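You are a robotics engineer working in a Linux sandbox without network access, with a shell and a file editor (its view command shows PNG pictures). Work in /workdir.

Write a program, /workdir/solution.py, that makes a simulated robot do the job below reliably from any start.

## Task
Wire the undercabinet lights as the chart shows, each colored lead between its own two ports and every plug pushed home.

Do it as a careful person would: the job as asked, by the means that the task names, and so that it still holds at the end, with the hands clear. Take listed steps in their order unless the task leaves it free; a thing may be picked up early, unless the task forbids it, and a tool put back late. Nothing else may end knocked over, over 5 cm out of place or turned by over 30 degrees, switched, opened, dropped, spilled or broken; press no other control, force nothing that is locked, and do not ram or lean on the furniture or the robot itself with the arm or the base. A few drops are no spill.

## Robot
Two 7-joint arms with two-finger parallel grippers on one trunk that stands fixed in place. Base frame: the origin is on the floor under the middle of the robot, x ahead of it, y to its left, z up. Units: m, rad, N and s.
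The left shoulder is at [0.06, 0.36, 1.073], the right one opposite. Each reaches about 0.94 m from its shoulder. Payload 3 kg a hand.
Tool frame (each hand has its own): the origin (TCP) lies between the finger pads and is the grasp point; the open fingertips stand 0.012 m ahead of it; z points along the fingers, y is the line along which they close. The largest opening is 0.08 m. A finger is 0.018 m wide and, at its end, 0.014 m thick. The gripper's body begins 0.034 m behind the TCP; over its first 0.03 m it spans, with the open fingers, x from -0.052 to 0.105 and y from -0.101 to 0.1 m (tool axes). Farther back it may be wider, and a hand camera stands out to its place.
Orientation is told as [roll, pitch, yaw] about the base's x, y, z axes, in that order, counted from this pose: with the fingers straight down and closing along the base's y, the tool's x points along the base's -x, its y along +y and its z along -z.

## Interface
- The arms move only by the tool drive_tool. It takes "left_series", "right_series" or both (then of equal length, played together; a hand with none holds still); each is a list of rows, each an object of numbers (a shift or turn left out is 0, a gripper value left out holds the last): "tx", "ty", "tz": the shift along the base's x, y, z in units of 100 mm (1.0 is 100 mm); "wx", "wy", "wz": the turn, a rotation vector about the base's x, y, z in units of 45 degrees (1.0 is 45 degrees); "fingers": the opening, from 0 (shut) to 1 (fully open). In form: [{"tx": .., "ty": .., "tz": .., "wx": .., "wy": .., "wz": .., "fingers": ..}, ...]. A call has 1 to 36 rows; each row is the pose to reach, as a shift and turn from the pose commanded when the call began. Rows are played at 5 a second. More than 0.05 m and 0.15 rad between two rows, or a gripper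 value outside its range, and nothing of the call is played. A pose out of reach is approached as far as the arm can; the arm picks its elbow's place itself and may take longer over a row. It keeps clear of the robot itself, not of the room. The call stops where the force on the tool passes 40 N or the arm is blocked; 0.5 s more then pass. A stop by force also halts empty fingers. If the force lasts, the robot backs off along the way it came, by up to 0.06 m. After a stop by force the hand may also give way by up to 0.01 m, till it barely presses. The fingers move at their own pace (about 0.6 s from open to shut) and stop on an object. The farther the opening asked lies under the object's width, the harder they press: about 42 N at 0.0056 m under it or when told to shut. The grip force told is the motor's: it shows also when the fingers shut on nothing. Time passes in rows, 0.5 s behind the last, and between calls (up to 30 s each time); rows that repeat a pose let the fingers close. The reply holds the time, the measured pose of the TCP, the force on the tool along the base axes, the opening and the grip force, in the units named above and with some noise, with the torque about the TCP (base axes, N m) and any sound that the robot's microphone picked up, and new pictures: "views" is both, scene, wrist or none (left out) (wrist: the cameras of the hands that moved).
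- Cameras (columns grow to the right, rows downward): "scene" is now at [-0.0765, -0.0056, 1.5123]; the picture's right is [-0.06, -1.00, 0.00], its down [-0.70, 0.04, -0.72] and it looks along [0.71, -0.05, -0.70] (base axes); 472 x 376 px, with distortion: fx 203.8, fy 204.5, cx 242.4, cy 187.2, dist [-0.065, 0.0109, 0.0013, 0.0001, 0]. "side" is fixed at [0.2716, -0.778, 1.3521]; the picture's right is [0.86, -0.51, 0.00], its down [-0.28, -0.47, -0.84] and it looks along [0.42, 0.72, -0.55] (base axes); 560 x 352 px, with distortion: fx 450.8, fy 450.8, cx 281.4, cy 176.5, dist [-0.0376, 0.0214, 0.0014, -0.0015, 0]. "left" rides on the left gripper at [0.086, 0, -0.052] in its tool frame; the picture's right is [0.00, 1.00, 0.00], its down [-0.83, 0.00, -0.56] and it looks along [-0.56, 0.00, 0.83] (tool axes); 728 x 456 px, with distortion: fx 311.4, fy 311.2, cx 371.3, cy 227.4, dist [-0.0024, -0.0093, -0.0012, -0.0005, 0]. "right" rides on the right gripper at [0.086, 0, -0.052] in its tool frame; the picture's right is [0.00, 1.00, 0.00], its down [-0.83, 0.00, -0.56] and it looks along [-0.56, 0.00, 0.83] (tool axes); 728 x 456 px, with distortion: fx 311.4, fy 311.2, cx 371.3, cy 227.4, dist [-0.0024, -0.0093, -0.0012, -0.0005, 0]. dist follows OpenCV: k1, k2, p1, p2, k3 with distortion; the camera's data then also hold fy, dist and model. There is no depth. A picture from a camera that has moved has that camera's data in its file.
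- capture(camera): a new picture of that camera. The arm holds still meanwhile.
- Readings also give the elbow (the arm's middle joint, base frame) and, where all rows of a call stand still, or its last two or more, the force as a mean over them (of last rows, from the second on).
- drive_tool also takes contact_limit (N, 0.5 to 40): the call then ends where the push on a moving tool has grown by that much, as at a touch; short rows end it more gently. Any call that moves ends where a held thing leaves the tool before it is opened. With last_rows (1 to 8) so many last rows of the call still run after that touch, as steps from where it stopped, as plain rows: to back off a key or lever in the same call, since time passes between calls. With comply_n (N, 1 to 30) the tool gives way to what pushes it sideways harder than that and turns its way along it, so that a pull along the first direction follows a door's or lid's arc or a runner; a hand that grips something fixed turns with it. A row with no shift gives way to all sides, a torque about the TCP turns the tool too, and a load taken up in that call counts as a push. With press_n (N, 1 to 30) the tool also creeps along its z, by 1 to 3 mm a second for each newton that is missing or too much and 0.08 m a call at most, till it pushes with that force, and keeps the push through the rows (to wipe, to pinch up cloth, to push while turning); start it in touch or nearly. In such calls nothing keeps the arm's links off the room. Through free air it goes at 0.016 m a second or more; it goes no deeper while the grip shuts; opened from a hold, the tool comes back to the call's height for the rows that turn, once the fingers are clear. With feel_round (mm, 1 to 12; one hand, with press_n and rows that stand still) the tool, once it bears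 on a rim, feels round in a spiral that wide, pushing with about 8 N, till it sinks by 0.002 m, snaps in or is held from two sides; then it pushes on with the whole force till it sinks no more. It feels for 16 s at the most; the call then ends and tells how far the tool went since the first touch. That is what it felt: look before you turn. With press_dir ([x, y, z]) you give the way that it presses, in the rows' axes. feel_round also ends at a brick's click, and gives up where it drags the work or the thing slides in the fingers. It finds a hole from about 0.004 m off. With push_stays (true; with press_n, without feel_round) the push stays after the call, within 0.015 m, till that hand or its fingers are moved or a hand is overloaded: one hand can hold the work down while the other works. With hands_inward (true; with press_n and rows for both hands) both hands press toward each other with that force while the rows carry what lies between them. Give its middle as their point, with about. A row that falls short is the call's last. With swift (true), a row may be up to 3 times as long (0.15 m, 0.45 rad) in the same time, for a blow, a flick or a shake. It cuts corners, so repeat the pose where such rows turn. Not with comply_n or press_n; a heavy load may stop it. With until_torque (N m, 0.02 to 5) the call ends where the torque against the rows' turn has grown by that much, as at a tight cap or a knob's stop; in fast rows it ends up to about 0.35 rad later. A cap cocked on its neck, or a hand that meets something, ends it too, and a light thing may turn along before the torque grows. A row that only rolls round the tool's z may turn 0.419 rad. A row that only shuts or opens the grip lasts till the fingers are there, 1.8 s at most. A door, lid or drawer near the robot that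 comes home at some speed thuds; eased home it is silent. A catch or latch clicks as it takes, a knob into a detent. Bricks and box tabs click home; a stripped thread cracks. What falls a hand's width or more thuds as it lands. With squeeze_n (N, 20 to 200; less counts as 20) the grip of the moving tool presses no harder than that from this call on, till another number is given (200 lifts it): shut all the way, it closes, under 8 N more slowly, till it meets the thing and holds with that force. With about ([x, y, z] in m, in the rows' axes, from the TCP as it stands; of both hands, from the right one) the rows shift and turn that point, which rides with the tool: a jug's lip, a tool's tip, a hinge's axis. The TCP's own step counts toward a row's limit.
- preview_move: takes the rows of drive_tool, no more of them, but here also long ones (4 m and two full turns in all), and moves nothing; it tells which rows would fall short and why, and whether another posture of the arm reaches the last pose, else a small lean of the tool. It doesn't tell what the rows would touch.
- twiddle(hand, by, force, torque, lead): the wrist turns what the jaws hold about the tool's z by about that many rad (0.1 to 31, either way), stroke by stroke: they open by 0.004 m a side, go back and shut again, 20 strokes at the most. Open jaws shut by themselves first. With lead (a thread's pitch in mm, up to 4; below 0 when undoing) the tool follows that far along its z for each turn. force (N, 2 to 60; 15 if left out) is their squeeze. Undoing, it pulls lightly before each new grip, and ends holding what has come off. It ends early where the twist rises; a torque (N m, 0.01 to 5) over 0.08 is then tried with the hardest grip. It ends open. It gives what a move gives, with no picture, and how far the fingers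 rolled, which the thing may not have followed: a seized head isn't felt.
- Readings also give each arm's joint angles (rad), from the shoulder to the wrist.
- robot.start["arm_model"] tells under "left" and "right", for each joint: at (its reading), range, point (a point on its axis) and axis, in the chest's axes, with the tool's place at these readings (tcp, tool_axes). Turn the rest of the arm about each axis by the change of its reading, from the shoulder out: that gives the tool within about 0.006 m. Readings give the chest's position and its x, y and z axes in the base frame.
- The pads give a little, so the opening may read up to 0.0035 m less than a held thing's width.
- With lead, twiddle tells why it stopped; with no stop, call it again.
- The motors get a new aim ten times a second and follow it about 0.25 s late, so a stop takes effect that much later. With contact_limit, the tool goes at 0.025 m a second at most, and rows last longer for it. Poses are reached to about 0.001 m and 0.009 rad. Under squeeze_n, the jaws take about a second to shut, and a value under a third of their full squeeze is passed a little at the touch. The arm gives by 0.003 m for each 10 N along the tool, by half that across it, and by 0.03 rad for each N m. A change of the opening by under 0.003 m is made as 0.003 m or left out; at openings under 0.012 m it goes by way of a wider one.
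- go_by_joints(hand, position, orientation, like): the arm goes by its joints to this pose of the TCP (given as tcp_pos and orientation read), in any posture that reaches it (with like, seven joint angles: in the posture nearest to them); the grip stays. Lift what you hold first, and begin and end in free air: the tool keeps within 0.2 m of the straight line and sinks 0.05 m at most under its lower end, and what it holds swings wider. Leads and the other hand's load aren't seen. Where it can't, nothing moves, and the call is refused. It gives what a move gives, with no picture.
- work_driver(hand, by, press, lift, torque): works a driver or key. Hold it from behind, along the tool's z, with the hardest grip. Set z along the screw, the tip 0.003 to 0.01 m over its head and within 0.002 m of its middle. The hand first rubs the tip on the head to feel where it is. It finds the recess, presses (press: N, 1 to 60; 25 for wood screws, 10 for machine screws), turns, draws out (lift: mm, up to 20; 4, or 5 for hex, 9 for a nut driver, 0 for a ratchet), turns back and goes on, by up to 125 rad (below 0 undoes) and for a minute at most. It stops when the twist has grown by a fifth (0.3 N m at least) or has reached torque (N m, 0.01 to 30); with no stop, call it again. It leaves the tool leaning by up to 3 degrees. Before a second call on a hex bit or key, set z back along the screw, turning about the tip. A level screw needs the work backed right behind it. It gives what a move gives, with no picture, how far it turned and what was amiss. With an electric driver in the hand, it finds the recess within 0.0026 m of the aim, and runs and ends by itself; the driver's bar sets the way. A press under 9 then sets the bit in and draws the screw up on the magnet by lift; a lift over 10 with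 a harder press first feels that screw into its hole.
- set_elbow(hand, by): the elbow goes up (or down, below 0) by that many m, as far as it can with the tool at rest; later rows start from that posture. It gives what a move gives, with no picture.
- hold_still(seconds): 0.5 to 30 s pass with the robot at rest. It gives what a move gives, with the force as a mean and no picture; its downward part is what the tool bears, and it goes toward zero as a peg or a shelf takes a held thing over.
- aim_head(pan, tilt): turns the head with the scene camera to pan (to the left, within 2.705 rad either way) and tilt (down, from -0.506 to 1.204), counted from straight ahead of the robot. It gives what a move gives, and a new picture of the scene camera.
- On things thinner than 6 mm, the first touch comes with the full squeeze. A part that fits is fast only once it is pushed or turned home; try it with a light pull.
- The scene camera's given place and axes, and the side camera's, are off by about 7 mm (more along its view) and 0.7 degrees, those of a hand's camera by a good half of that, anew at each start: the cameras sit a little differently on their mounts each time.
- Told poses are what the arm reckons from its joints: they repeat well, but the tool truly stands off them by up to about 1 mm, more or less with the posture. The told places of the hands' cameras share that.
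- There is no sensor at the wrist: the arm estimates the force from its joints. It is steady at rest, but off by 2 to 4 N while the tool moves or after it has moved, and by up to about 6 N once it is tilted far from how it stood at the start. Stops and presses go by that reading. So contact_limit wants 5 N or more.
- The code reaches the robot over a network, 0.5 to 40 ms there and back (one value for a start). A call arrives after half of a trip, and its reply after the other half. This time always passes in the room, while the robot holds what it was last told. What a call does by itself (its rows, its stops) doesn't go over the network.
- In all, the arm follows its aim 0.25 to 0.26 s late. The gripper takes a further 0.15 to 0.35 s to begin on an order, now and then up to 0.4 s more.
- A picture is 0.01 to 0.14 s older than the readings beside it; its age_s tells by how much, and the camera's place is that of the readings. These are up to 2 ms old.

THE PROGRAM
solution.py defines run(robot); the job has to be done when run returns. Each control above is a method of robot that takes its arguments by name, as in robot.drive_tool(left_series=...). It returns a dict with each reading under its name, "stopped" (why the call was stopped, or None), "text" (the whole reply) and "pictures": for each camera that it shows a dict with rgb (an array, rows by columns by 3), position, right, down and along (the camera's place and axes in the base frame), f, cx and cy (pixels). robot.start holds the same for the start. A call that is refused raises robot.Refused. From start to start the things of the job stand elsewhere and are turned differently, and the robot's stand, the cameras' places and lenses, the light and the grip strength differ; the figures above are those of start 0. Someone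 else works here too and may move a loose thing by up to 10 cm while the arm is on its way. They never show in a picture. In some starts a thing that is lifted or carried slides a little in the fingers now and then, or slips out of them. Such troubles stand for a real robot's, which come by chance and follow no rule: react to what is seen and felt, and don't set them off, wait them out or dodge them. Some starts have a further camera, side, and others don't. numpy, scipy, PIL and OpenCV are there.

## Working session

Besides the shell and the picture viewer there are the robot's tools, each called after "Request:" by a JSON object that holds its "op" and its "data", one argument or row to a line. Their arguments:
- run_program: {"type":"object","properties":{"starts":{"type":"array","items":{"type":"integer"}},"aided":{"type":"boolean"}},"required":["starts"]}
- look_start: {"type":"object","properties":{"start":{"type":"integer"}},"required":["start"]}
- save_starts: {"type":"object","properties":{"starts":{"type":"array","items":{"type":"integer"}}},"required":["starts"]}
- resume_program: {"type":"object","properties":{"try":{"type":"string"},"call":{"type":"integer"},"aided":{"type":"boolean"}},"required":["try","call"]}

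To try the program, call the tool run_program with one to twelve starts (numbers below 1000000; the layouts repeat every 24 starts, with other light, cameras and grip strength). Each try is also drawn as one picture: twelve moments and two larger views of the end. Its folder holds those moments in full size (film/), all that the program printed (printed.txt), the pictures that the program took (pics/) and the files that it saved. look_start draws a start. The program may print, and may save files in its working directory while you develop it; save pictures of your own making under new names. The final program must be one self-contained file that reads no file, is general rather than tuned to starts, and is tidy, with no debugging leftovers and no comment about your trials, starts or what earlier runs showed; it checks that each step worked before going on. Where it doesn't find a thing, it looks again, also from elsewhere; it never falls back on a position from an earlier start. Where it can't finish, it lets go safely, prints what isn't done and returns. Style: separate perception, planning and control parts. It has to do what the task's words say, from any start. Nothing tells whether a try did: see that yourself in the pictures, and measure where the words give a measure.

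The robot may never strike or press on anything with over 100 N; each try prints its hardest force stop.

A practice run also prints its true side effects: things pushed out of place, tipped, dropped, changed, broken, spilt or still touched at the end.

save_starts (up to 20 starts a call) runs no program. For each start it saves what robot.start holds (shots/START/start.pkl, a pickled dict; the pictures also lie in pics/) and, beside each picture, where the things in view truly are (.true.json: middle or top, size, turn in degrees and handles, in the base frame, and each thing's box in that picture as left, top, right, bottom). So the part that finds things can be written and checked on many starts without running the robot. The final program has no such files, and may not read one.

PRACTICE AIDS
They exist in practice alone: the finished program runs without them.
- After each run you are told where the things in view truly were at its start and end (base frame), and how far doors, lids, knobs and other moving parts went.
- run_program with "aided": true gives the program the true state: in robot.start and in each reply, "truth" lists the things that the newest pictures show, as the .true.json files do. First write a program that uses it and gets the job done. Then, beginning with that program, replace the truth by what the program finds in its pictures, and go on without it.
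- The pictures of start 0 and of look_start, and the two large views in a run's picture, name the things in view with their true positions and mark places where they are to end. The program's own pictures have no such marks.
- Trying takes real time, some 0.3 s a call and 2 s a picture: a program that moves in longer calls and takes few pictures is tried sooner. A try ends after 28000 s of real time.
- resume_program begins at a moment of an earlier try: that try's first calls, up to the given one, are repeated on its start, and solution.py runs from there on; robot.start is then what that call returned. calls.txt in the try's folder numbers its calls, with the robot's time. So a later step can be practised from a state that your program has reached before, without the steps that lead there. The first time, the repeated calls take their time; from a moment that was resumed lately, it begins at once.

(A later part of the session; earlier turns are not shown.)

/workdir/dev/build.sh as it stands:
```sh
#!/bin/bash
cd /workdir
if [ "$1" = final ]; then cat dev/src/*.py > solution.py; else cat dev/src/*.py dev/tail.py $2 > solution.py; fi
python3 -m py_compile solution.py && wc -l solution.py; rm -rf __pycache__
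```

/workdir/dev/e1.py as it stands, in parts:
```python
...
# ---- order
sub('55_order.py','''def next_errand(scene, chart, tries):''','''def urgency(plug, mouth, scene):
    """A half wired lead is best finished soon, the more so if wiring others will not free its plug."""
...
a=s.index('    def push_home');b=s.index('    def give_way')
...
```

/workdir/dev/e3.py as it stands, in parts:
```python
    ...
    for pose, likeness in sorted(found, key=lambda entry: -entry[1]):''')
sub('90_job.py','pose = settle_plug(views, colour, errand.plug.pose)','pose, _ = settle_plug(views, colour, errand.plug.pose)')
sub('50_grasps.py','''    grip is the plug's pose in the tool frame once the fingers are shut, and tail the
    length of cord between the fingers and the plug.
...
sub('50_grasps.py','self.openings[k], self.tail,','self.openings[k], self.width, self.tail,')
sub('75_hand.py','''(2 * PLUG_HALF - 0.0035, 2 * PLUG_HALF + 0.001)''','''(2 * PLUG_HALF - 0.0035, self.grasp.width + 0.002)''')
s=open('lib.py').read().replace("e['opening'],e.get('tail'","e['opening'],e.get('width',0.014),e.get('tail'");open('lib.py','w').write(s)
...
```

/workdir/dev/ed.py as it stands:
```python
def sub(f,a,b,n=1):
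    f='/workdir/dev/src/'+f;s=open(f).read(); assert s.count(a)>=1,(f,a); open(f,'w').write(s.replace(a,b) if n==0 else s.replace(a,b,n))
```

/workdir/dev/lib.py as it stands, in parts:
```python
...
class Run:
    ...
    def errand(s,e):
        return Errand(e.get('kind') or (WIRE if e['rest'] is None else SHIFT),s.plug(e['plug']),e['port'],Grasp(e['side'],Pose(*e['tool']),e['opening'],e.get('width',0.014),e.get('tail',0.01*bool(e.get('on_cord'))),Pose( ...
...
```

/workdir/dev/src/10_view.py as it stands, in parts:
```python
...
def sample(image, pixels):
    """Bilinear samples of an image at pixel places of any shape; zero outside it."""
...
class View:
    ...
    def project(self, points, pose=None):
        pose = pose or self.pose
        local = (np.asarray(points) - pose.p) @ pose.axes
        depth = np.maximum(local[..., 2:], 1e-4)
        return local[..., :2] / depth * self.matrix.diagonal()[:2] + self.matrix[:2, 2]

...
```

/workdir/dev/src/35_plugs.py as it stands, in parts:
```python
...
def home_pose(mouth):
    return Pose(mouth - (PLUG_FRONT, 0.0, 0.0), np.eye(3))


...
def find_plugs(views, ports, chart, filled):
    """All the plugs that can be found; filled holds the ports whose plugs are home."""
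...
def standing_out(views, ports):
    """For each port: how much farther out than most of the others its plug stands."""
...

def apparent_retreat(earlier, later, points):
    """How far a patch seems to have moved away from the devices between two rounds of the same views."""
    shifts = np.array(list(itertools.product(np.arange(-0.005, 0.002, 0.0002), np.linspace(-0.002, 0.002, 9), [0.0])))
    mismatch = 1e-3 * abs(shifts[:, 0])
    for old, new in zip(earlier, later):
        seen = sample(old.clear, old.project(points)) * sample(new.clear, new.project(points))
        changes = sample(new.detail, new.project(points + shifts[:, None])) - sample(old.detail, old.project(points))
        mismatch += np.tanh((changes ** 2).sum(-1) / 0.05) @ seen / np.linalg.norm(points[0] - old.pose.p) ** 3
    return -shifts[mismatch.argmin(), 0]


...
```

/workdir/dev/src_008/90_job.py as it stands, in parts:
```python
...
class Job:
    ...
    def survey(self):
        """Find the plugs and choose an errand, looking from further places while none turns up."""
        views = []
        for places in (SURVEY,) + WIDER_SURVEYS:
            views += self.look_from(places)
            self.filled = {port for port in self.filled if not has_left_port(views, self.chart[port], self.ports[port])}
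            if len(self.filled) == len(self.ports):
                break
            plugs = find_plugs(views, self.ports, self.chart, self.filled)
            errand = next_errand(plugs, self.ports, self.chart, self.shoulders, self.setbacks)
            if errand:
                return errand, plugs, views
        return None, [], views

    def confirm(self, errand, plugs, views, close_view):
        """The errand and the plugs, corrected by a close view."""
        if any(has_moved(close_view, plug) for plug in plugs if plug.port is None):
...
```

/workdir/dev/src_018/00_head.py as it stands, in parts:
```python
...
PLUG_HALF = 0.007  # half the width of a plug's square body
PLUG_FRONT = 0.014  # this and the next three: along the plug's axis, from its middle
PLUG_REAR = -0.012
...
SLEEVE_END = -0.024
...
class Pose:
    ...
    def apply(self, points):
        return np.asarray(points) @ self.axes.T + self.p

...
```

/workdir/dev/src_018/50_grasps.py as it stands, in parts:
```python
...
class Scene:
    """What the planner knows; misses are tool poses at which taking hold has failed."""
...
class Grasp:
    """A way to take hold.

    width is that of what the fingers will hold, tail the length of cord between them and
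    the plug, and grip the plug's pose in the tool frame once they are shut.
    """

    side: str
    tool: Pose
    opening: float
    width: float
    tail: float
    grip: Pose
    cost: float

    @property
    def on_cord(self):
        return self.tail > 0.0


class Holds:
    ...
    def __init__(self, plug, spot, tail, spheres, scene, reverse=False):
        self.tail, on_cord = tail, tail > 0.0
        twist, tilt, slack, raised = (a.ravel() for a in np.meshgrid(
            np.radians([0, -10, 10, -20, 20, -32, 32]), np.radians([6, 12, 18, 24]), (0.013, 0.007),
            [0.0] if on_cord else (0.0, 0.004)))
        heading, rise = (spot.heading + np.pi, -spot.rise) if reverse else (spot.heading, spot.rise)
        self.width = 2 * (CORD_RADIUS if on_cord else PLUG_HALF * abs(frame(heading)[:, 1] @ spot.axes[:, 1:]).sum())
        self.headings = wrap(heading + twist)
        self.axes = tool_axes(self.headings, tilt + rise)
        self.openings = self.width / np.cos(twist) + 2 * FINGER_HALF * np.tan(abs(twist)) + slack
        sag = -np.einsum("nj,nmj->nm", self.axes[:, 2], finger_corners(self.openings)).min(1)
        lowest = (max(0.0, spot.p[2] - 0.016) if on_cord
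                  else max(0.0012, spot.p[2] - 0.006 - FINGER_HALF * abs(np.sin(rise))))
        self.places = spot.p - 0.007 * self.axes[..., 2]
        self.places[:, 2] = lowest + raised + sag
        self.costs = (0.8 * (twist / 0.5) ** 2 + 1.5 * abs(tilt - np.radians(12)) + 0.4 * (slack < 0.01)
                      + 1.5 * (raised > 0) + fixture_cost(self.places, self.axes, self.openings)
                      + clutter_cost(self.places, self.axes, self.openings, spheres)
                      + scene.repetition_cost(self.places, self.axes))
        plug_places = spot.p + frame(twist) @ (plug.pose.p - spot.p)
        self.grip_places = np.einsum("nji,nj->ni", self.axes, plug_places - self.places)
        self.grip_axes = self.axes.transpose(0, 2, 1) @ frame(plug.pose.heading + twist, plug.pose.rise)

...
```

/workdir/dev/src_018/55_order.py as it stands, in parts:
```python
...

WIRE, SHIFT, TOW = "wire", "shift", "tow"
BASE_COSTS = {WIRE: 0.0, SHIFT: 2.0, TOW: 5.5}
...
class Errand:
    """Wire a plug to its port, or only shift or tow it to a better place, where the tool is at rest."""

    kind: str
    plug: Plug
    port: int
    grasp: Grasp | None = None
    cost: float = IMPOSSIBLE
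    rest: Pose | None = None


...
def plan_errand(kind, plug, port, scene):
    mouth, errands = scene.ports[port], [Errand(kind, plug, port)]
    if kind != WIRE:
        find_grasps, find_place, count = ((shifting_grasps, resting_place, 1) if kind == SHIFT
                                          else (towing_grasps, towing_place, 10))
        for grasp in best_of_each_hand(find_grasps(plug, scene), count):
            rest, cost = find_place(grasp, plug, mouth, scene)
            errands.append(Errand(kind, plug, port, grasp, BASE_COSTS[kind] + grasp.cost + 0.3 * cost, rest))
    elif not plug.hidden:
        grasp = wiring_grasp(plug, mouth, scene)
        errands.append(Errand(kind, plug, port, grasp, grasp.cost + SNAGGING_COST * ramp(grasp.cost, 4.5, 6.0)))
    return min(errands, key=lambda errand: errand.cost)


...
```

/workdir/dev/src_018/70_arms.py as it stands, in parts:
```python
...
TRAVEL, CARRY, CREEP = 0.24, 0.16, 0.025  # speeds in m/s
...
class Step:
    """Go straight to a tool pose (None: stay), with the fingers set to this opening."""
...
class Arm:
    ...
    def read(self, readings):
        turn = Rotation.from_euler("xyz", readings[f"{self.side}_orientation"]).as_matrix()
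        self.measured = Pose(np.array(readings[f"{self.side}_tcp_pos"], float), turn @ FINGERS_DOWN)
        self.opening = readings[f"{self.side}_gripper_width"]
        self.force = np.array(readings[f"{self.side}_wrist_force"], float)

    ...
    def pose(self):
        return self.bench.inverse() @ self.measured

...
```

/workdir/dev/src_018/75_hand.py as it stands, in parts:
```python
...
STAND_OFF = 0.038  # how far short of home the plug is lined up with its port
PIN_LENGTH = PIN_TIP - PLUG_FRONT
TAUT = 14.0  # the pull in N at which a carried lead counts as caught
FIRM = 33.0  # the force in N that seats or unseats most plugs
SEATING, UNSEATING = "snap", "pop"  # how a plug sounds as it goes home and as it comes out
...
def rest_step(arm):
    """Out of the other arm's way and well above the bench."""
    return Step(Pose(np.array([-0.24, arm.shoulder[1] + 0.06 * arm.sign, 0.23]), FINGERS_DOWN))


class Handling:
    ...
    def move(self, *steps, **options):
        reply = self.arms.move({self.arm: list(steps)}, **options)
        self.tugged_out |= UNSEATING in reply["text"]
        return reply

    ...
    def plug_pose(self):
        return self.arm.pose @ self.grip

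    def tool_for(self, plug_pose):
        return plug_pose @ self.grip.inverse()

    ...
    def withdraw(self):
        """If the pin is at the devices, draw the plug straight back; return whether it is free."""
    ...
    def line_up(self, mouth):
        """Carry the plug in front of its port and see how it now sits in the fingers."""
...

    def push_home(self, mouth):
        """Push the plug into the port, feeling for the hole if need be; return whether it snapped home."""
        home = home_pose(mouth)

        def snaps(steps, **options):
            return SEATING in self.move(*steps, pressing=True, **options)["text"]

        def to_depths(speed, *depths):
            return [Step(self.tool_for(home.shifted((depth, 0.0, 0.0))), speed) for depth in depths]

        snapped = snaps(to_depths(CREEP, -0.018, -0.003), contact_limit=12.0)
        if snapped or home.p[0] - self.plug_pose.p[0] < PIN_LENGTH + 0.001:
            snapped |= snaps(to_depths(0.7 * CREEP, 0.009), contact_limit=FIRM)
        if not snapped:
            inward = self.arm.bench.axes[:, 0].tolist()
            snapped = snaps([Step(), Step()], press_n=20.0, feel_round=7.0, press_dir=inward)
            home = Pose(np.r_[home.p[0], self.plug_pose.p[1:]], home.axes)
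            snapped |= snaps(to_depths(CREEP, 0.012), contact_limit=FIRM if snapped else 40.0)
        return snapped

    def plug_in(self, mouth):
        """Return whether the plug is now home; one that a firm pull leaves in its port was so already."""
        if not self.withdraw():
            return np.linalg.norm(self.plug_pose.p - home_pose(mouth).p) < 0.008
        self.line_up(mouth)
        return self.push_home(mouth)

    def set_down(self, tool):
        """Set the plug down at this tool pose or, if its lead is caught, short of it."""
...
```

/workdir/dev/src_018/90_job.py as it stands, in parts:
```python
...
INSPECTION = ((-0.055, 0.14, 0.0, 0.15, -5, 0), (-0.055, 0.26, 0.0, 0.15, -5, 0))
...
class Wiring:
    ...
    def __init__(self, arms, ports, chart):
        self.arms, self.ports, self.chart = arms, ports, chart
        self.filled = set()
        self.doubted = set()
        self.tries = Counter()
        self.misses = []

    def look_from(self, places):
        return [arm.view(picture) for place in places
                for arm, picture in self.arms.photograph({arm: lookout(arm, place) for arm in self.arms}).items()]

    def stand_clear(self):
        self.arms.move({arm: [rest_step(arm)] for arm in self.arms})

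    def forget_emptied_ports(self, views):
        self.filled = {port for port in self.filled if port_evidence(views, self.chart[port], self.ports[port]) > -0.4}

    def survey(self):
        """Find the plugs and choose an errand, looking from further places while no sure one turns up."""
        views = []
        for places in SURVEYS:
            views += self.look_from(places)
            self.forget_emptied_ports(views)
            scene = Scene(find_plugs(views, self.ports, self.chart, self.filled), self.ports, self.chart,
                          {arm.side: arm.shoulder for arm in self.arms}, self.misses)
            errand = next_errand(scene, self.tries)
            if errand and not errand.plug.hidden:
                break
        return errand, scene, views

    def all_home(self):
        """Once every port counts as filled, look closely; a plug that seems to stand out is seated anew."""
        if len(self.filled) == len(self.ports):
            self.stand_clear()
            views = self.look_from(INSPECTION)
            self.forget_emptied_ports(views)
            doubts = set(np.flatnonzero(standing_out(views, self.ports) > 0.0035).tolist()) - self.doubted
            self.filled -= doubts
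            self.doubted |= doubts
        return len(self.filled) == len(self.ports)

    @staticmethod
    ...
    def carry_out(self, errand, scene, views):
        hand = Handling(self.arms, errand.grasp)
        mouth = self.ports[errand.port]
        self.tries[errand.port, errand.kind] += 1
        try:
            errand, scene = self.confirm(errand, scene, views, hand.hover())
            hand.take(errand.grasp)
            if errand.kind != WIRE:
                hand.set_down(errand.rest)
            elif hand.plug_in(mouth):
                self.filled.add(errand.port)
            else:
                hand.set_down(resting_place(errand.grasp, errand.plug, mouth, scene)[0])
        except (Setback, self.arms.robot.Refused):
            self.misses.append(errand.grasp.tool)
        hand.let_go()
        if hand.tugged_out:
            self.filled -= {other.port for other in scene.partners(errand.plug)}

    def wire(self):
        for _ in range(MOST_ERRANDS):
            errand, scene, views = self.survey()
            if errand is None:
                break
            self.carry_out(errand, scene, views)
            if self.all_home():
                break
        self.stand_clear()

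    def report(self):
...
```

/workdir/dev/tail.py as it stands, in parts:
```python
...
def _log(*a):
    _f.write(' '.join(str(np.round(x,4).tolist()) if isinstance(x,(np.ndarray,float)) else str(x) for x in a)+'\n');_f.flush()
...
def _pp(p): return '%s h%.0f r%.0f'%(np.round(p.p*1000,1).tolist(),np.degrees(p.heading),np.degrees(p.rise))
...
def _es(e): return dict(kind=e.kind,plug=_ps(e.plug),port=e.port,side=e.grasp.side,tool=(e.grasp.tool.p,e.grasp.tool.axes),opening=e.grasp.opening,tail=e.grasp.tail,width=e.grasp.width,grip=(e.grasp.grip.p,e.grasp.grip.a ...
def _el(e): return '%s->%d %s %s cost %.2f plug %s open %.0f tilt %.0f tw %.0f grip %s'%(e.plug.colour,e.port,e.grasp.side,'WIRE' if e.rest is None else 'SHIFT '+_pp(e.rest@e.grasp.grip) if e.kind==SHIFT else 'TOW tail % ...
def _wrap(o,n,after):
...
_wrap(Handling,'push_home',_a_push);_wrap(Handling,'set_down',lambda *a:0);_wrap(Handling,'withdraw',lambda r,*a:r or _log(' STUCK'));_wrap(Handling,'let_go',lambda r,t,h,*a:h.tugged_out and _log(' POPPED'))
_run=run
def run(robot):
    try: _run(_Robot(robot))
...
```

```bash
cd /workdir/dev; cat > /tmp/e60.py <<'EOF'
from ed import sub
s=open('/workdir/dev/src/35_plugs.py').read()
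i=s.index('def apparent_retreat')
s=s[:i]+'''class Patch:
    """How some points look in a round of views, kept to tell later whether they have moved."""

    SHIFTS = np.array(list(itertools.product(np.arange(-0.005, 0.002, 0.0002), np.linspace(-0.002, 0.002, 9), [0.0])))

    def __init__(self, views, points):
        self.points = points
        self.details = [sample(view.detail, view.project(points)) for view in views]
        self.seen = [sample(view.clear, view.project(points)) for view in views]

    def retreat(self, views):
        """How far the patch seems to have moved away from the devices in a new round of the same views."""
        mismatch = 1e-3 * abs(self.SHIFTS[:, 0])
        for view, detail, seen in zip(views, self.details, self.seen):
            weights = seen * sample(view.clear, view.project(self.points))
            changes = sample(view.detail, view.project(self.points + self.SHIFTS[:, None])) - detail
            nearness = np.linalg.norm(self.points[0] - view.pose.p) ** -3
            mismatch += nearness * np.tanh((changes ** 2).sum(-1) / 0.05) @ weights
        return -self.SHIFTS[mismatch.argmin(), 0]


class Seat:
    """How a plug and the device's front above it looked when the plug had just gone home."""

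    def __init__(self, views, mouth):
        across = np.linspace(-1.0, 1.0, 13)
        top = [(x, 0.006 * y, PLUG_HALF) for x in np.arange(PLUG_REAR, PLUG_FRONT - 0.001, 0.001) for y in across]
        sleeve = [(x, 0.005 * y, 0.003) for x in np.arange(SLEEVE_END, PLUG_REAR, 0.001) for y in across]
        front = [(0.0, 0.014 * y, z) for z in np.arange(0.012, 0.032, 0.001) for y in across]
        self.plug = Patch(views, home_pose(mouth).apply(top + sleeve))
        self.front = Patch(views, mouth + front)

    def has_shifted(self, views):
        """Whether a new round of the same views shows that tugs on the cord have moved the plug."""
        return abs(self.plug.retreat(views) - self.front.retreat(views)) > 0.0007
'''
open('/workdir/dev/src/35_plugs.py','w').write(s)

sub('50_grasps.py','''        twist, tilt, slack, raised = (a.ravel() for a in np.meshgrid(
            np.radians([0, -10, 10, -20, 20, -32, 32]), np.radians([6, 12, 18, 24]), (0.013, 0.007),
            [0.0] if on_cord else (0.0, 0.004)))
''','''        twists = [0, -10, 10, -20, 20, -32, 32] if plug.port is None else [0]
        twist, tilt, slack, raised = (a.ravel() for a in np.meshgrid(
            np.radians(twists), np.radians([6, 12, 18, 24]), (0.013, 0.007), [0.0] if on_cord else (0.0, 0.004)))
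''')
sub('55_order.py','WIRE, SHIFT, TOW = "wire", "shift", "tow"','WIRE, SHIFT, TOW, PRESS = "wire", "shift", "tow", "press"')
sub('55_order.py','''    """Wire a plug to its port, or only shift or tow it to a better place, where the tool is at rest."""
''','''    """Wire a plug to its port, press it home again, or shift or tow it until the tool is at rest."""
''')
sub('55_order.py','''    if kind != WIRE:
        find_grasps''','''    if kind in (SHIFT, TOW):
        find_grasps''')
s=open('/workdir/dev/src/55_order.py').read().rstrip('\n')
s+='''


def pressing_errand(ports, scene, tries):
    """The easiest errand that presses the plug in one of these ports home again, or None."""
    errands = [plan_errand(PRESS, plug, plug.port, scene)
               for plug in scene.plugs if plug.port in ports and tries[plug.port, PRESS] < 2]
    return min((errand for errand in errands if errand.cost < 10.0), key=lambda errand: errand.cost, default=None)


'''
open('/workdir/dev/src/55_order.py','w').write(s)

sub('75_hand.py','''    def push_home(self, mouth):
''','''    def press_home(self, mouth):
        """Press a plug firmly into the port that it is in."""
        beyond = self.tool_for(home_pose(mouth).shifted((OVERTRAVEL, 0.0, 0.0)))
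        return self.move(Step(beyond, 0.7 * CREEP), pressing=True, contact_limit=FIRM)

    def push_home(self, mouth):
''')
sub('75_hand.py','''            snapped |= snaps(to_depths(0.7 * CREEP, 0.009), contact_limit=FIRM)
''','''            snapped |= SEATING in self.press_home(mouth)["text"]
''')
sub('75_hand.py','''        def to_depths(speed, *depths):
            return [Step(self.tool_for(home.shifted((depth, 0.0, 0.0))), speed) for depth in depths]

        snapped = snaps(to_depths(CREEP, -0.018, -0.003), contact_limit=12.0)''','''        def to_depths(*depths):
            return [Step(self.tool_for(home.shifted((depth, 0.0, 0.0))), CREEP) for depth in depths]

        snapped = snaps(to_depths(-0.018, -0.003), contact_limit=12.0)''')
sub('75_hand.py','to_depths(CREEP, 0.012)','to_depths(0.012)')
sub('75_hand.py','''PIN_LENGTH = ''','''OVERTRAVEL = 0.009  # how far beyond home a firm push aims, since the arm gives
PIN_LENGTH = ''')
sub('75_hand.py','''        if not self.withdraw():
            return np.linalg.norm(self.plug_pose.p - home_pose(mouth).p) < 0.008
        self.line_up(mouth)
        return self.push_home(mouth)
''','''        if self.withdraw():
            self.line_up(mouth)
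            return self.push_home(mouth)
        if np.linalg.norm(self.plug_pose.p - home_pose(mouth).p) > 0.008:
            return False
        self.press_home(mouth)
        return True
''')

sub('90_job.py','''        self.filled = set()
        self.doubted''','''        self.filled = set()
        self.seats = {}
        self.doubted''')
sub('90_job.py','''    def stand_clear(self):
        self.arms.move({arm: [rest_step(arm)] for arm in self.arms})

''','''    @property
    def all_filled(self):
        return len(self.filled) == len(self.ports)

''')
sub('90_job.py','''            self.forget_emptied_ports(views)
            scene = Scene(find_plugs(views, self.ports, self.chart, self.filled), self.ports, self.chart,
                          {arm.side: arm.shoulder for arm in self.arms}, self.misses)
''','''            self.forget_emptied_ports(views)
            self.seats = {port: self.seats.get(port) or Seat(views, self.ports[port]) for port in self.filled}
            scene = Scene(find_plugs(views, self.ports, self.chart, self.filled), self.ports, self.chart,
                          {arm.side: arm.shoulder for arm in self.arms}, self.misses)
            if self.all_filled:
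                shifted = [port for port, seat in self.seats.items() if seat.has_shifted(views)]
                return pressing_errand(shifted, scene, self.tries), scene, views
''')
sub('90_job.py','''    def all_home(self):
        """Once every port counts as filled, look closely; a plug that seems to stand out is seated anew."""
        if len(self.filled) == len(self.ports):
            self.stand_clear()
            views = self.look_from(INSPECTION)
            self.forget_emptied_ports(views)
            doubts = set(np.flatnonzero(standing_out(views, self.ports) > 0.0035).tolist()) - self.doubted
            self.filled -= doubts
            self.doubted |= doubts
        return len(self.filled) == len(self.ports)
''','''    def passes_inspection(self):
        """Look closely at the filled ports; a plug that seems to stand out is to be seated anew."""
        views = self.look_from(INSPECTION)
        self.forget_emptied_ports(views)
        doubts = set(np.flatnonzero(standing_out(views, self.ports) > 0.0035).tolist()) - self.doubted
        self.filled -= doubts
        self.doubted |= doubts
        return self.all_filled
''')
sub('90_job.py','''            if errand.kind != WIRE:
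                hand.set_down(errand.rest)
''','''            if errand.kind in (SHIFT, TOW):
                hand.set_down(errand.rest)
            elif errand.kind == PRESS:
                hand.press_home(mouth)
                del self.seats[errand.port]
''')
sub('90_job.py','''            if errand is None:
                break
            self.carry_out(errand, scene, views)
            if self.all_home():
                break
        self.stand_clear()
''','''            if errand:
                self.carry_out(errand, scene, views)
            elif not self.all_filled or self.passes_inspection():
                break
        self.arms.move({arm: [rest_step(arm)] for arm in self.arms})
''')
t=open('/workdir/dev/tail.py').read()
t=t.replace("'WIRE' if e.rest is None","e.kind.upper() if e.rest is None")
t=t.replace("_run=run\n","_wrap(Handling,'press_home',lambda r,t,h,m:_log(' PRESS',_pp(h.plug_pose),h.arm.force.round()))\n_wrap(Seat,'has_shifted',lambda r,t,s,v:r and _log(' CREPT y %.3f by %.1f'%(s.plug.points[:,1].mean(),1000*(s.plug.retreat(v)-s.front.retreat(v)))))\n_run=run\n")
open('/workdir/dev/tail.py','w').write(t)
EOF
cp -r src src_020; PYTHONPATH=. python /tmp/e60.py && ./build.sh && sed -n 95,200p src/90_job.py; cat ov.sh; ls ../runs | tail -5
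```

```text
1923 solution.py


class Wiring:
    """Surveys the leads and runs errands until every plug is home."""

    def __init__(self, arms, ports, chart):
        self.arms, self.ports, self.chart = arms, ports, chart
        self.filled = set()
        self.seats = {}
        self.doubted = set()
        self.tries = Counter()
        self.misses = []

    def look_from(self, places):
        return [arm.view(picture) for place in places
                for arm, picture in self.arms.photograph({arm: lookout(arm, place) for arm in self.arms}).items()]

    @property
    def all_filled(self):
        return len(self.filled) == len(self.ports)

    def forget_emptied_ports(self, views):
        self.filled = {port for port in self.filled if port_evidence(views, self.chart[port], self.ports[port]) > -0.4}

    def survey(self):
        """Find the plugs and choose an errand, looking from further places while no sure one turns up."""
        views = []
        for places in SURVEYS:
            views += self.look_from(places)
            self.forget_emptied_ports(views)
            self.seats = {port: self.seats.get(port) or Seat(views, self.ports[port]) for port in self.filled}
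            scene = Scene(find_plugs(views, self.ports, self.chart, self.filled), self.ports, self.chart,
                          {arm.side: arm.shoulder for arm in self.arms}, self.misses)
            if self.all_filled:
                shifted = [port for port, seat in self.seats.items() if seat.has_shifted(views)]
                return pressing_errand(shifted, scene, self.tries), scene, views
            errand = next_errand(scene, self.tries)
            if errand and not errand.plug.hidden:
                break
        return errand, scene, views

    def passes_inspection(self):
        """Look closely at the filled ports; a plug that seems to stand out is to be seated anew."""
        views = self.look_from(INSPECTION)
        self.forget_emptied_ports(views)
        doubts = set(np.flatnonzero(standing_out(views, self.ports) > 0.0035).tolist()) - self.doubted
        self.filled -= doubts
        self.doubted |= doubts
        return self.all_filled

    @staticmethod
    def confirm(errand, scene, views, close_view):
        """The errand and the scene, corrected by a close view."""
        if any(has_moved(close_view, plug) for plug in scene.plugs if plug.port is None):
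            raise Setback("a lead has moved")
        side, views = errand.grasp.side, views + [close_view]
        plugs = {plug: seen_again(plug, views) if plug.colour == errand.plug.colour else plug for plug in scene.plugs}
        scene = replace(scene, plugs=list(plugs.values()))
        better = plan_errand(errand.kind, plugs[errand.plug], errand.port,
                             replace(scene, shoulders={side: scene.shoulders[side]}))
        if better.cost > errand.cost + 2.0:
            raise Setback("the plug is harder to take than it seemed")
        return better, scene

    def carry_out(self, errand, scene, views):
        hand = Handling(self.arms, errand.grasp)
        mouth = self.ports[errand.port]
        self.tries[errand.port, errand.kind] += 1
        try:
            errand, scene = self.confirm(errand, scene, views, hand.hover())
            hand.take(errand.grasp)
            if errand.kind in (SHIFT, TOW):
                hand.set_down(errand.rest)
            elif errand.kind == PRESS:
                hand.press_home(mouth)
                del self.seats[errand.port]
            elif hand.plug_in(mouth):
                self.filled.add(errand.port)
            else:
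                hand.set_down(resting_place(errand.grasp, errand.plug, mouth, scene)[0])
        except (Setback, self.arms.robot.Refused):
            self.misses.append(errand.grasp.tool)
        hand.let_go()
        if hand.tugged_out:
            self.filled -= {other.port for other in scene.partners(errand.plug)}

    def wire(self):
        for _ in range(MOST_ERRANDS):
            errand, scene, views = self.survey()
            if errand:
                self.carry_out(errand, scene, views)
            elif not self.all_filled or self.passes_inspection():
                break
        self.arms.move({arm: [rest_step(arm)] for arm in self.arms})

    def report(self):
        missing = [f"{colour} in port {port + 1} from the left"
                   for port, colour in enumerate(self.chart) if port not in self.filled]
        return "Not done: " + ", ".join(missing) + "." if missing else "All plugs are home."


def run(robot):
    arms = Arms(robot)
    try:
        wiring = Wiring(arms, *Setup(arms).ports_and_chart())
    except (Trouble, robot.Refused) as trouble:
#!/bin/bash
# compact overview of runs
for d in "$@"; do echo "== $d"; grep -v '^  #' $d/log.txt | grep -v ^SURVEY | python3 -c "
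import sys,re
o=[]
for l in sys.stdin:
    m=re.match(r' confirm cpu \S+ (\w+)->(\d+) (\w)\w+ (WIRE|SHIFT|TOW).*cost (\S+).*tilt (\S+) tw (\S+)',l)
    if m: o.append('%s%s%s%s:%.1f'%(m[1][:3],m[2],m[3],'' if m[4]=='WIRE' else '/'+m[4][0],float(m[5])))
    elif l.startswith(' PUSH ok'): o[-1]+='+'
    elif l.startswith('ports'): o.append('ports '+' '.join(l.split()[-2:]))
    elif l.startswith('calibrated'): pass
    else: o.append('<'+l.strip()[:110]+'>')
print(' '.join(o))"; echo "   feel: $(grep -c press_n $d/log.txt) thud: $(grep -c thud $d/log.txt) hidden: $(grep ^SURVEY $d/log.txt | grep -c "\['") wide: $(grep ^SURVEY $d/log.txt | grep -vc 'views 4')"; done
018_start3016
018_start3018
018_start3021
019_start3010
020_start3010
```

```bash
cd /workdir/dev; sed -i 's/(WIRE|SHIFT|TOW)/(WIRE|SHIFT|TOW|PRESS)/; s/    elif l.startswith(.calibrated.): pass/    elif l.startswith(("calibrated"," PRESS")): pass/' ov.sh; sed -i "s/l.startswith((\"calibrated\",\" PRESS\"))/l.startswith(('calibrated',' PRESS'))/" ov.sh; cat > force.py <<'EOF'

_oldp=pressing_errand
def pressing_errand(ports, scene, tries):
    return _oldp(ports, scene, tries) or _oldp([p for p in range(12) if not tries[p,PRESS]], scene, tries)
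EOF
./build.sh dev dev/force.py; ./ov.sh ../runs/018_start3005
```

```text
1927 solution.py
== ../runs/018_start3005
ports 0.0345 ryrykbkbgwwg yel3l/S:3.2 red2l:0.3+ gre11r:0.3+ whi9r:0.3+ gre8r:0.4+ yel3l:0.4+ yel1l/S:2.9 red0l:0.3+ yel1l/S:3.0 yel1l:0.3+ bla6r:0.6+ whi10r/T:6.9 <!! set_down Setback the lead is caught> blu7r:0.7+ blu5l:0.8+ whi10r/S:9.3 <!! set_down Setback the lead is caught> bla4l:2.6+ whi10r:10.4 <PIN 4.7>+ <INSPECT [0.0, -2.3, -2.0, 0.5, -1.8, 0.3, -4.0, 0.0, 0.8, 1.3, 0.3, -1.8]> <END 526.6>
   feel: 1 thud: 0 hidden: 0 wide: 0
```

Request:
{"op": "run_program", "data": {
  "starts": [3005,3010,3000,3003]
}}

```text
start 3005: the program ran to its end; ended at 790 s after 381 calls; force stops 2, the hardest at 43 N; side effects: none; picture: runs/021_start3005/film.png
truly, at the start (base frame, m): yellow lead middle [0.55, 0.417, 0.742]; yellow plug middle [0.648, 0.405, 0.747], turned -113.0 degrees; yellow plug middle [0.626, 0.353, 0.747], turned -113.0 degrees; red lead middle [0.599, 0.262, 0.743]; red plug middle [0.692, 0.296, 0.747], turned -85.0 degrees; red plug middle [0.697, 0.241, 0.747], turned -88.0 degrees; blue lead middle [0.639, 0.168, 0.743]; blue plug middle [0.736, 0.145, 0.747], turned -120.0 degrees; blue plug middle [0.707, 0.097, 0.747], turned -120.0 degrees; black lead middle [0.633, -0.04, 0.743]; black plug middle [0.724, 0.002, 0.747], turned -82.0 degrees; black plug middle [0.732, -0.054, 0.747], turned -82.0 degrees; white lead middle [0.628, -0.206, 0.744]; white plug middle [0.71, -0.147, 0.747], turned -73.0 degrees; white plug middle [0.725, -0.201, 0.748], turned -69.0 degrees; green lead middle [0.65, -0.295, 0.745]
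truly, at the end (base frame, m): yellow lead middle [0.694, 0.24, 0.757]; yellow plug middle [0.786, 0.305, 0.775], turned -90.0 degrees; yellow plug middle [0.786, 0.195, 0.775], turned -90.0 degrees; red lead middle [0.733, 0.301, 0.81]; red plug middle [0.786, 0.375, 0.775], turned -90.0 degrees; red plug middle [0.786, 0.24, 0.775], turned -90.0 degrees; blue lead middle [0.693, 0.012, 0.757]; blue plug middle [0.786, 0.072, 0.775], turned -90.0 degrees; blue plug middle [0.786, -0.048, 0.775], turned -90.0 degrees; black lead middle [0.698, 0.069, 0.762]; black plug middle [0.786, 0.15, 0.775], turned -90.0 degrees; black plug middle [0.786, -0.003, 0.775], turned -90.0 degrees; white lead middle [0.707, -0.205, 0.763]; white plug middle [0.786, -0.138, 0.774], turned -90.0 degrees; white plug middle [0.786, -0.214, 0.775], turned -90.0 degrees; green lead middle [0.727, -0.213, 0.771]
All plugs are home.

start 3010: the program ran to its end; ended at 785 s after 370 calls; force stops 0; side effects: none; picture: runs/021_start3010/film.png
truly, at the start (base frame, m): yellow lead middle [0.641, 0.447, 0.743]; yellow plug middle [0.733, 0.411, 0.747], turned -128.0 degrees; yellow plug middle [0.699, 0.367, 0.747], turned -128.0 degrees; red lead middle [0.675, 0.164, 0.743]; red plug middle [0.746, 0.233, 0.747], turned -62.0 degrees; red plug middle [0.772, 0.184, 0.747], turned -62.0 degrees; blue lead middle [0.621, 0.079, 0.744]; blue plug middle [0.694, 0.151, 0.748], turned -59.0 degrees; blue plug middle [0.715, 0.099, 0.747], turned -61.0 degrees; black lead middle [0.622, 0.008, 0.745]; black plug middle [0.721, -0.008, 0.747], turned -114.0 degrees; black plug middle [0.696, -0.056, 0.747], turned -115.0 degrees; white lead middle [0.613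, -0.127, 0.743]; white plug middle [0.71, -0.115, 0.747], turned -97.0 degrees; white plug middle [0.704, -0.17, 0.747], turned -102.0 degrees; green lead middle [0.572, -0.221, 0.743]
truly, at the end (base frame, m): yellow lead middle [0.703, 0.257, 0.761]; yellow plug middle [0.786, 0.305, 0.775], turned -90.0 degrees; yellow plug middle [0.786, 0.195, 0.775], turned -90.0 degrees; red lead middle [0.709, 0.276, 0.766]; red plug middle [0.786, 0.375, 0.775], turned -90.0 degrees; red plug middle [0.786, 0.24, 0.775], turned -90.0 degrees; blue lead middle [0.715, -0.006, 0.765]; blue plug middle [0.786, -0.049, 0.775], turned -90.0 degrees; blue plug middle [0.786, 0.072, 0.775], turned -90.0 degrees; black lead middle [0.696, 0.073, 0.756]; black plug middle [0.786, 0.15, 0.775], turned -90.0 degrees; black plug middle [0.786, -0.004, 0.775], turned -90.0 degrees; white lead middle [0.692, -0.176, 0.757]; white plug middle [0.786, -0.139, 0.775], turned -90.0 degrees; white plug middle [0.786, -0.214, 0.775], turned -90.0 degrees; green lead middle [0.703, -0.2, 0.763]
All plugs are home.

start 3000: the program ran to its end; ended at 724 s after 340 calls; force stops 1, the hardest at 40 N; side effects: none; picture: runs/021_start3000/film.png
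truly, at the start (base frame, m): yellow lead middle [0.532, 0.249, 0.74]; yellow plug middle [0.628, 0.227, 0.747], turned -119.0 degrees; yellow plug middle [0.601, 0.179, 0.747], turned -119.0 degrees; red lead middle [0.562, 0.1, 0.742]; red plug middle [0.658, 0.126, 0.747], turned -91.0 degrees; red plug middle [0.657, 0.07, 0.747], turned -91.0 degrees; blue lead middle [0.663, -0.023, 0.743]; blue plug middle [0.752, 0.021, 0.747], turned -80.0 degrees; blue plug middle [0.762, -0.034, 0.747], turned -80.0 degrees; black lead middle [0.659, -0.168, 0.743]; black plug middle [0.743, -0.116, 0.747], turned -74.0 degrees; black plug middle [0.758, -0.17, 0.747], turned -74.0 degrees; white lead middle [0.688, -0.334, 0.743]; white plug middle [0.75, -0.252, 0.747], turned -58.0 degrees; white plug middle [0.779, -0.299, 0.747], turned -58.0 degrees; green lead middle [0.534, -0.31, 0.741]
truly, at the end (base frame, m): yellow lead middle [0.71, 0.102, 0.76]; yellow plug middle [0.786, 0.044, 0.775], turned -89.0 degrees; yellow plug middle [0.786, 0.154, 0.775], turned -90.0 degrees; red lead middle [0.694, 0.157, 0.757]; red plug middle [0.786, 0.225, 0.775], turned -90.0 degrees; red plug middle [0.786, 0.09, 0.775], turned -90.0 degrees; blue lead middle [0.693, -0.138, 0.757]; blue plug middle [0.786, -0.078, 0.775], turned -90.0 degrees; blue plug middle [0.786, -0.199, 0.775], turned -90.0 degrees; black lead middle [0.695, -0.078, 0.758]; black plug middle [0.786, 0.0, 0.775], turned -91.0 degrees; black plug middle [0.786, -0.154, 0.775], turned -90.0 degrees; white lead middle [0.691, -0.335, 0.758]; white plug middle [0.786, -0.289, 0.775], turned -90.0 degrees; white plug middle [0.786, -0.364, 0.775], turned -90.0 degrees; green lead middle [0.725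, -0.35, 0.763]
All plugs are home.

start 3003: the program ran to its end; ended at 677 s after 323 calls; force stops 0; side effects: none; picture: runs/021_start3003/film.png
truly, at the start (base frame, m): yellow lead middle [0.637, 0.163, 0.743]; yellow plug middle [0.716, 0.222, 0.747], turned -69.0 degrees; yellow plug middle [0.736, 0.17, 0.747], turned -69.0 degrees; red lead middle [0.651, 0.084, 0.744]; red plug middle [0.747, 0.055, 0.747], turned -123.0 degrees; red plug middle [0.715, 0.009, 0.747], turned -123.0 degrees; blue lead middle [0.584, -0.116, 0.743]; blue plug middle [0.673, -0.062, 0.747], turned -70.0 degrees; blue plug middle [0.682, -0.13, 0.747], turned -82.0 degrees; black lead middle [0.659, -0.186, 0.743]; black plug middle [0.753, -0.155, 0.747], turned -90.0 degrees; black plug middle [0.755, -0.211, 0.747], turned -88.0 degrees; white lead middle [0.662, -0.311, 0.743]; white plug middle [0.747, -0.26, 0.747], turned -75.0 degrees; white plug middle [0.761, -0.314, 0.747], turned -75.0 degrees; green lead middle [0.663, -0.5, 0.743]
truly, at the end (base frame, m): yellow lead middle [0.693, 0.052, 0.757]; yellow plug middle [0.786, 0.105, 0.775], turned -90.0 degrees; yellow plug middle [0.786, -0.005, 0.775], turned -90.0 degrees; red lead middle [0.698, 0.092, 0.756]; red plug middle [0.786, 0.175, 0.776], turned -90.0 degrees; red plug middle [0.786, 0.04, 0.775], turned -90.0 degrees; blue lead middle [0.694, -0.177, 0.759]; blue plug middle [0.786, -0.128, 0.775], turned -90.0 degrees; blue plug middle [0.786, -0.249, 0.775], turned -90.0 degrees; black lead middle [0.706, -0.153, 0.763]; black plug middle [0.786, -0.05, 0.775], turned -90.0 degrees; black plug middle [0.786, -0.204, 0.775], turned -90.0 degrees; white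 lead middle [0.699, -0.398, 0.759]; white plug middle [0.786, -0.339, 0.775], turned -90.0 degrees; white plug middle [0.786, -0.414, 0.775], turned -90.0 degrees; green lead middle [0.703, -0.397, 0.761]
All plugs are home.
```

```bash
cd /workdir/dev; ./ov.sh ../runs/021*; grep -h "^ PRESS" ../runs/021_start3005/log.txt | tail -14
```

```text
== ../runs/021_start3000
ports 0.0345 ryrykbkbgwwg yel1l/S:2.3 red0l:0.3+ red2l:0.4+ gre11r:0.4+ bla6r:0.4+ blu7r:0.5+ blu5r:1.0+ bla4r:1.2+ yel3l:0.4+ yel1l:4.8 <PIN 4.4>+ whi9r/S:2.6 gre8r:0.3+ <!! confirm Setback the plug is harder to take than it seemed> whi10r/S:2.9 whi9r:0.3+ whi10r:1.1+ whi10r/P:0.4 whi9r/P:0.4 gre11r/P:0.4 gre8r/P:0.4 red0l/P:0.4 blu7r/P:0.5 yel1l/P:0.5 bla6r/P:0.5 red2l/P:0.5 blu5r/P:0.5 yel3l/P:0.5 bla4r/P:0.7 <INSPECT [0.0, 0.5, -1.0, 0.8, -1.3, 0.5, -4.8, 0.3, 0.0, -1.5, 0.3, -1.5]> <END 724.3>
   feel: 0 thud: 0 hidden: 0 wide: 0
== ../runs/021_start3003
ports 0.0348 ryrykbkbgwwg bla6r:0.4+ blu5r/S:2.4 bla4r:0.5+ red2l:0.5+ whi10r:0.5+ whi9r:0.7+ blu7r:0.3+ blu5r:0.3+ gre8r:0.6+ gre11r:0.8+ yel3l:0.6+ yel1l:0.5+ red0l/S:9.0 red0l:0.6+ whi9r/P:0.4 whi10r/P:0.4 <CREPT y 0.263 by 0.8> yel1l/P:0.5 gre8r/P:0.4 blu7r/P:0.4 gre11r/P:0.4 bla6r/P:0.4 red0l/P:0.5 blu5r/P:0.5 bla4r/P:0.5 red2l/P:0.5 yel3r/P:0.7 <INSPECT [-0.4, -1.1, -1.1, 0.9, -1.6, 0.6, -3.1, 0.9, 0.9, 0.4, 0.9, -0.9]> <END 677.5>
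   feel: 0 thud: 0 hidden: 0 wide: 0
== ../runs/021_start3005
ports 0.0345 ryrykbkbgwwg yel3l/S:3.2 red2l:0.3+ gre11r:0.3+ whi9r:0.3+ gre8r:0.4+ yel3l:0.4+ yel1l/S:2.9 red0l:0.3+ yel1l:4.0+ bla6r:0.6+ whi10r/T:6.9 <!! set_down Setback the lead is caught> whi10r/T:7.1 <!! take Setback the fingers do not hold the plug> blu7r:0.7+ blu5l:0.8+ whi10r/S:9.1 <!! set_down Setback the lead is caught> bla4l:2.6+ <!! confirm Setback the plug is harder to take than it seemed> whi10r:9.7 <PUSH FAILED [-17.3, -271.8, 33.1] h-0 r-2> <!! set_down Setback the lead is caught> whi10r:0.7+ <CREPT y 0.248 by 1.8> <CREPT y -0.196 by 1.2> <CREPT y -0.363 by 1.0> gre11r/P:0.4 <CREPT y 0.248 by 1.8> <CREPT y -0.196 by 1.4> yel1l/P:0.4 <CREPT y -0.196 by 1.4> whi9r/P:0.5 red0l/P:0.4 red2l/P:0.4 whi10r/P:0.4 yel3l/P:0.5 bla4l/P:0.5 gre8r/P:0.5 blu5l/P:0.5 blu7r/P:0.5 bla6r/P:0.7 <INSPECT [0.1, -5.1, 0.1, 0.4, -1.9, -0.1, -5.4, 0.1, 0.1, 0.4, -0.1, -2.1]> <END 789.7>
   feel: 1 thud: 0 hidden: 0 wide: 0
== ../runs/021_start3010
ports 0.0345 ryrykbkbgwwg whi9r:0.3+ gre11r:0.3+ gre8r:0.3+ whi10r:0.3+ red0l:0.4+ yel3l/S:2.6 bla4l:0.4+ bla6r:0.7+ red2l/S:5.0 red2l:0.6 <PIN -2.9>+ blu7l/S:4.0 yel3l:0.5+ yel1l/S:4.7 yel1l:0.5+ blu5l:0.4+ blu7r/T:9.0 blu7r/T:7.0 blu7r:3.6+ gre11r/P:0.4 red0l/P:0.4 yel1l/P:0.4 red2l/P:0.4 whi10r/P:0.4 yel3l/P:0.5 bla4l/P:0.5 whi9r/P:0.5 gre8r/P:0.5 blu5l/P:0.5 blu7r/P:0.5 bla6r/P:0.7 <INSPECT [0.5, 0.8, -0.8, 0.8, -1.0, -0.5, -4.8, 0.0, 0.0, 0.0, 0.0, 0.3]> <END 784.9>
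   feel: 2 thud: 1 hidden: 0 wide: 0
 PRESS [-18.0, -271.9, 32.7] h0 r-1 [-6.0, -1.0, 5.0]
 PRESS [-13.9, -272.0, 34.7] h0 r-0 [-28.0, -2.0, 10.0]
 PRESS [-13.4, -362.9, 34.6] h-0 r-1 [-26.0, -4.0, 9.0]
 PRESS [-13.7, 249.1, 34.3] h-0 r-1 [-29.0, 3.0, 8.0]
 PRESS [-12.9, -196.4, 34.7] h0 r-1 [-24.0, -8.0, 7.0]
 PRESS [-13.9, 319.3, 34.4] h0 r-0 [-29.0, -1.0, 8.0]
 PRESS [-13.9, 184.1, 34.5] h-0 r-1 [-31.0, 2.0, 7.0]
 PRESS [-13.9, -272.1, 34.6] h0 r-0 [-28.0, -5.0, 10.0]
 PRESS [-13.6, 139.0, 34.6] h-0 r-1 [-27.0, 5.0, 6.0]
 PRESS [-13.8, 93.7, 34.3] h-0 r-1 [-29.0, 4.0, 7.0]
 PRESS [-13.4, -151.2, 34.6] h0 r-0 [-27.0, -6.0, 10.0]
 PRESS [-13.9, 15.9, 34.6] h-0 r-1 [-31.0, 6.0, 8.0]
 PRESS [-13.8, -106.4, 34.5] h0 r-0 [-4.0, -3.0, 1.0]
 PRESS [-14.1, -61.1, 34.5] h-0 r-0 [-28.0, -8.0, 6.0]
```

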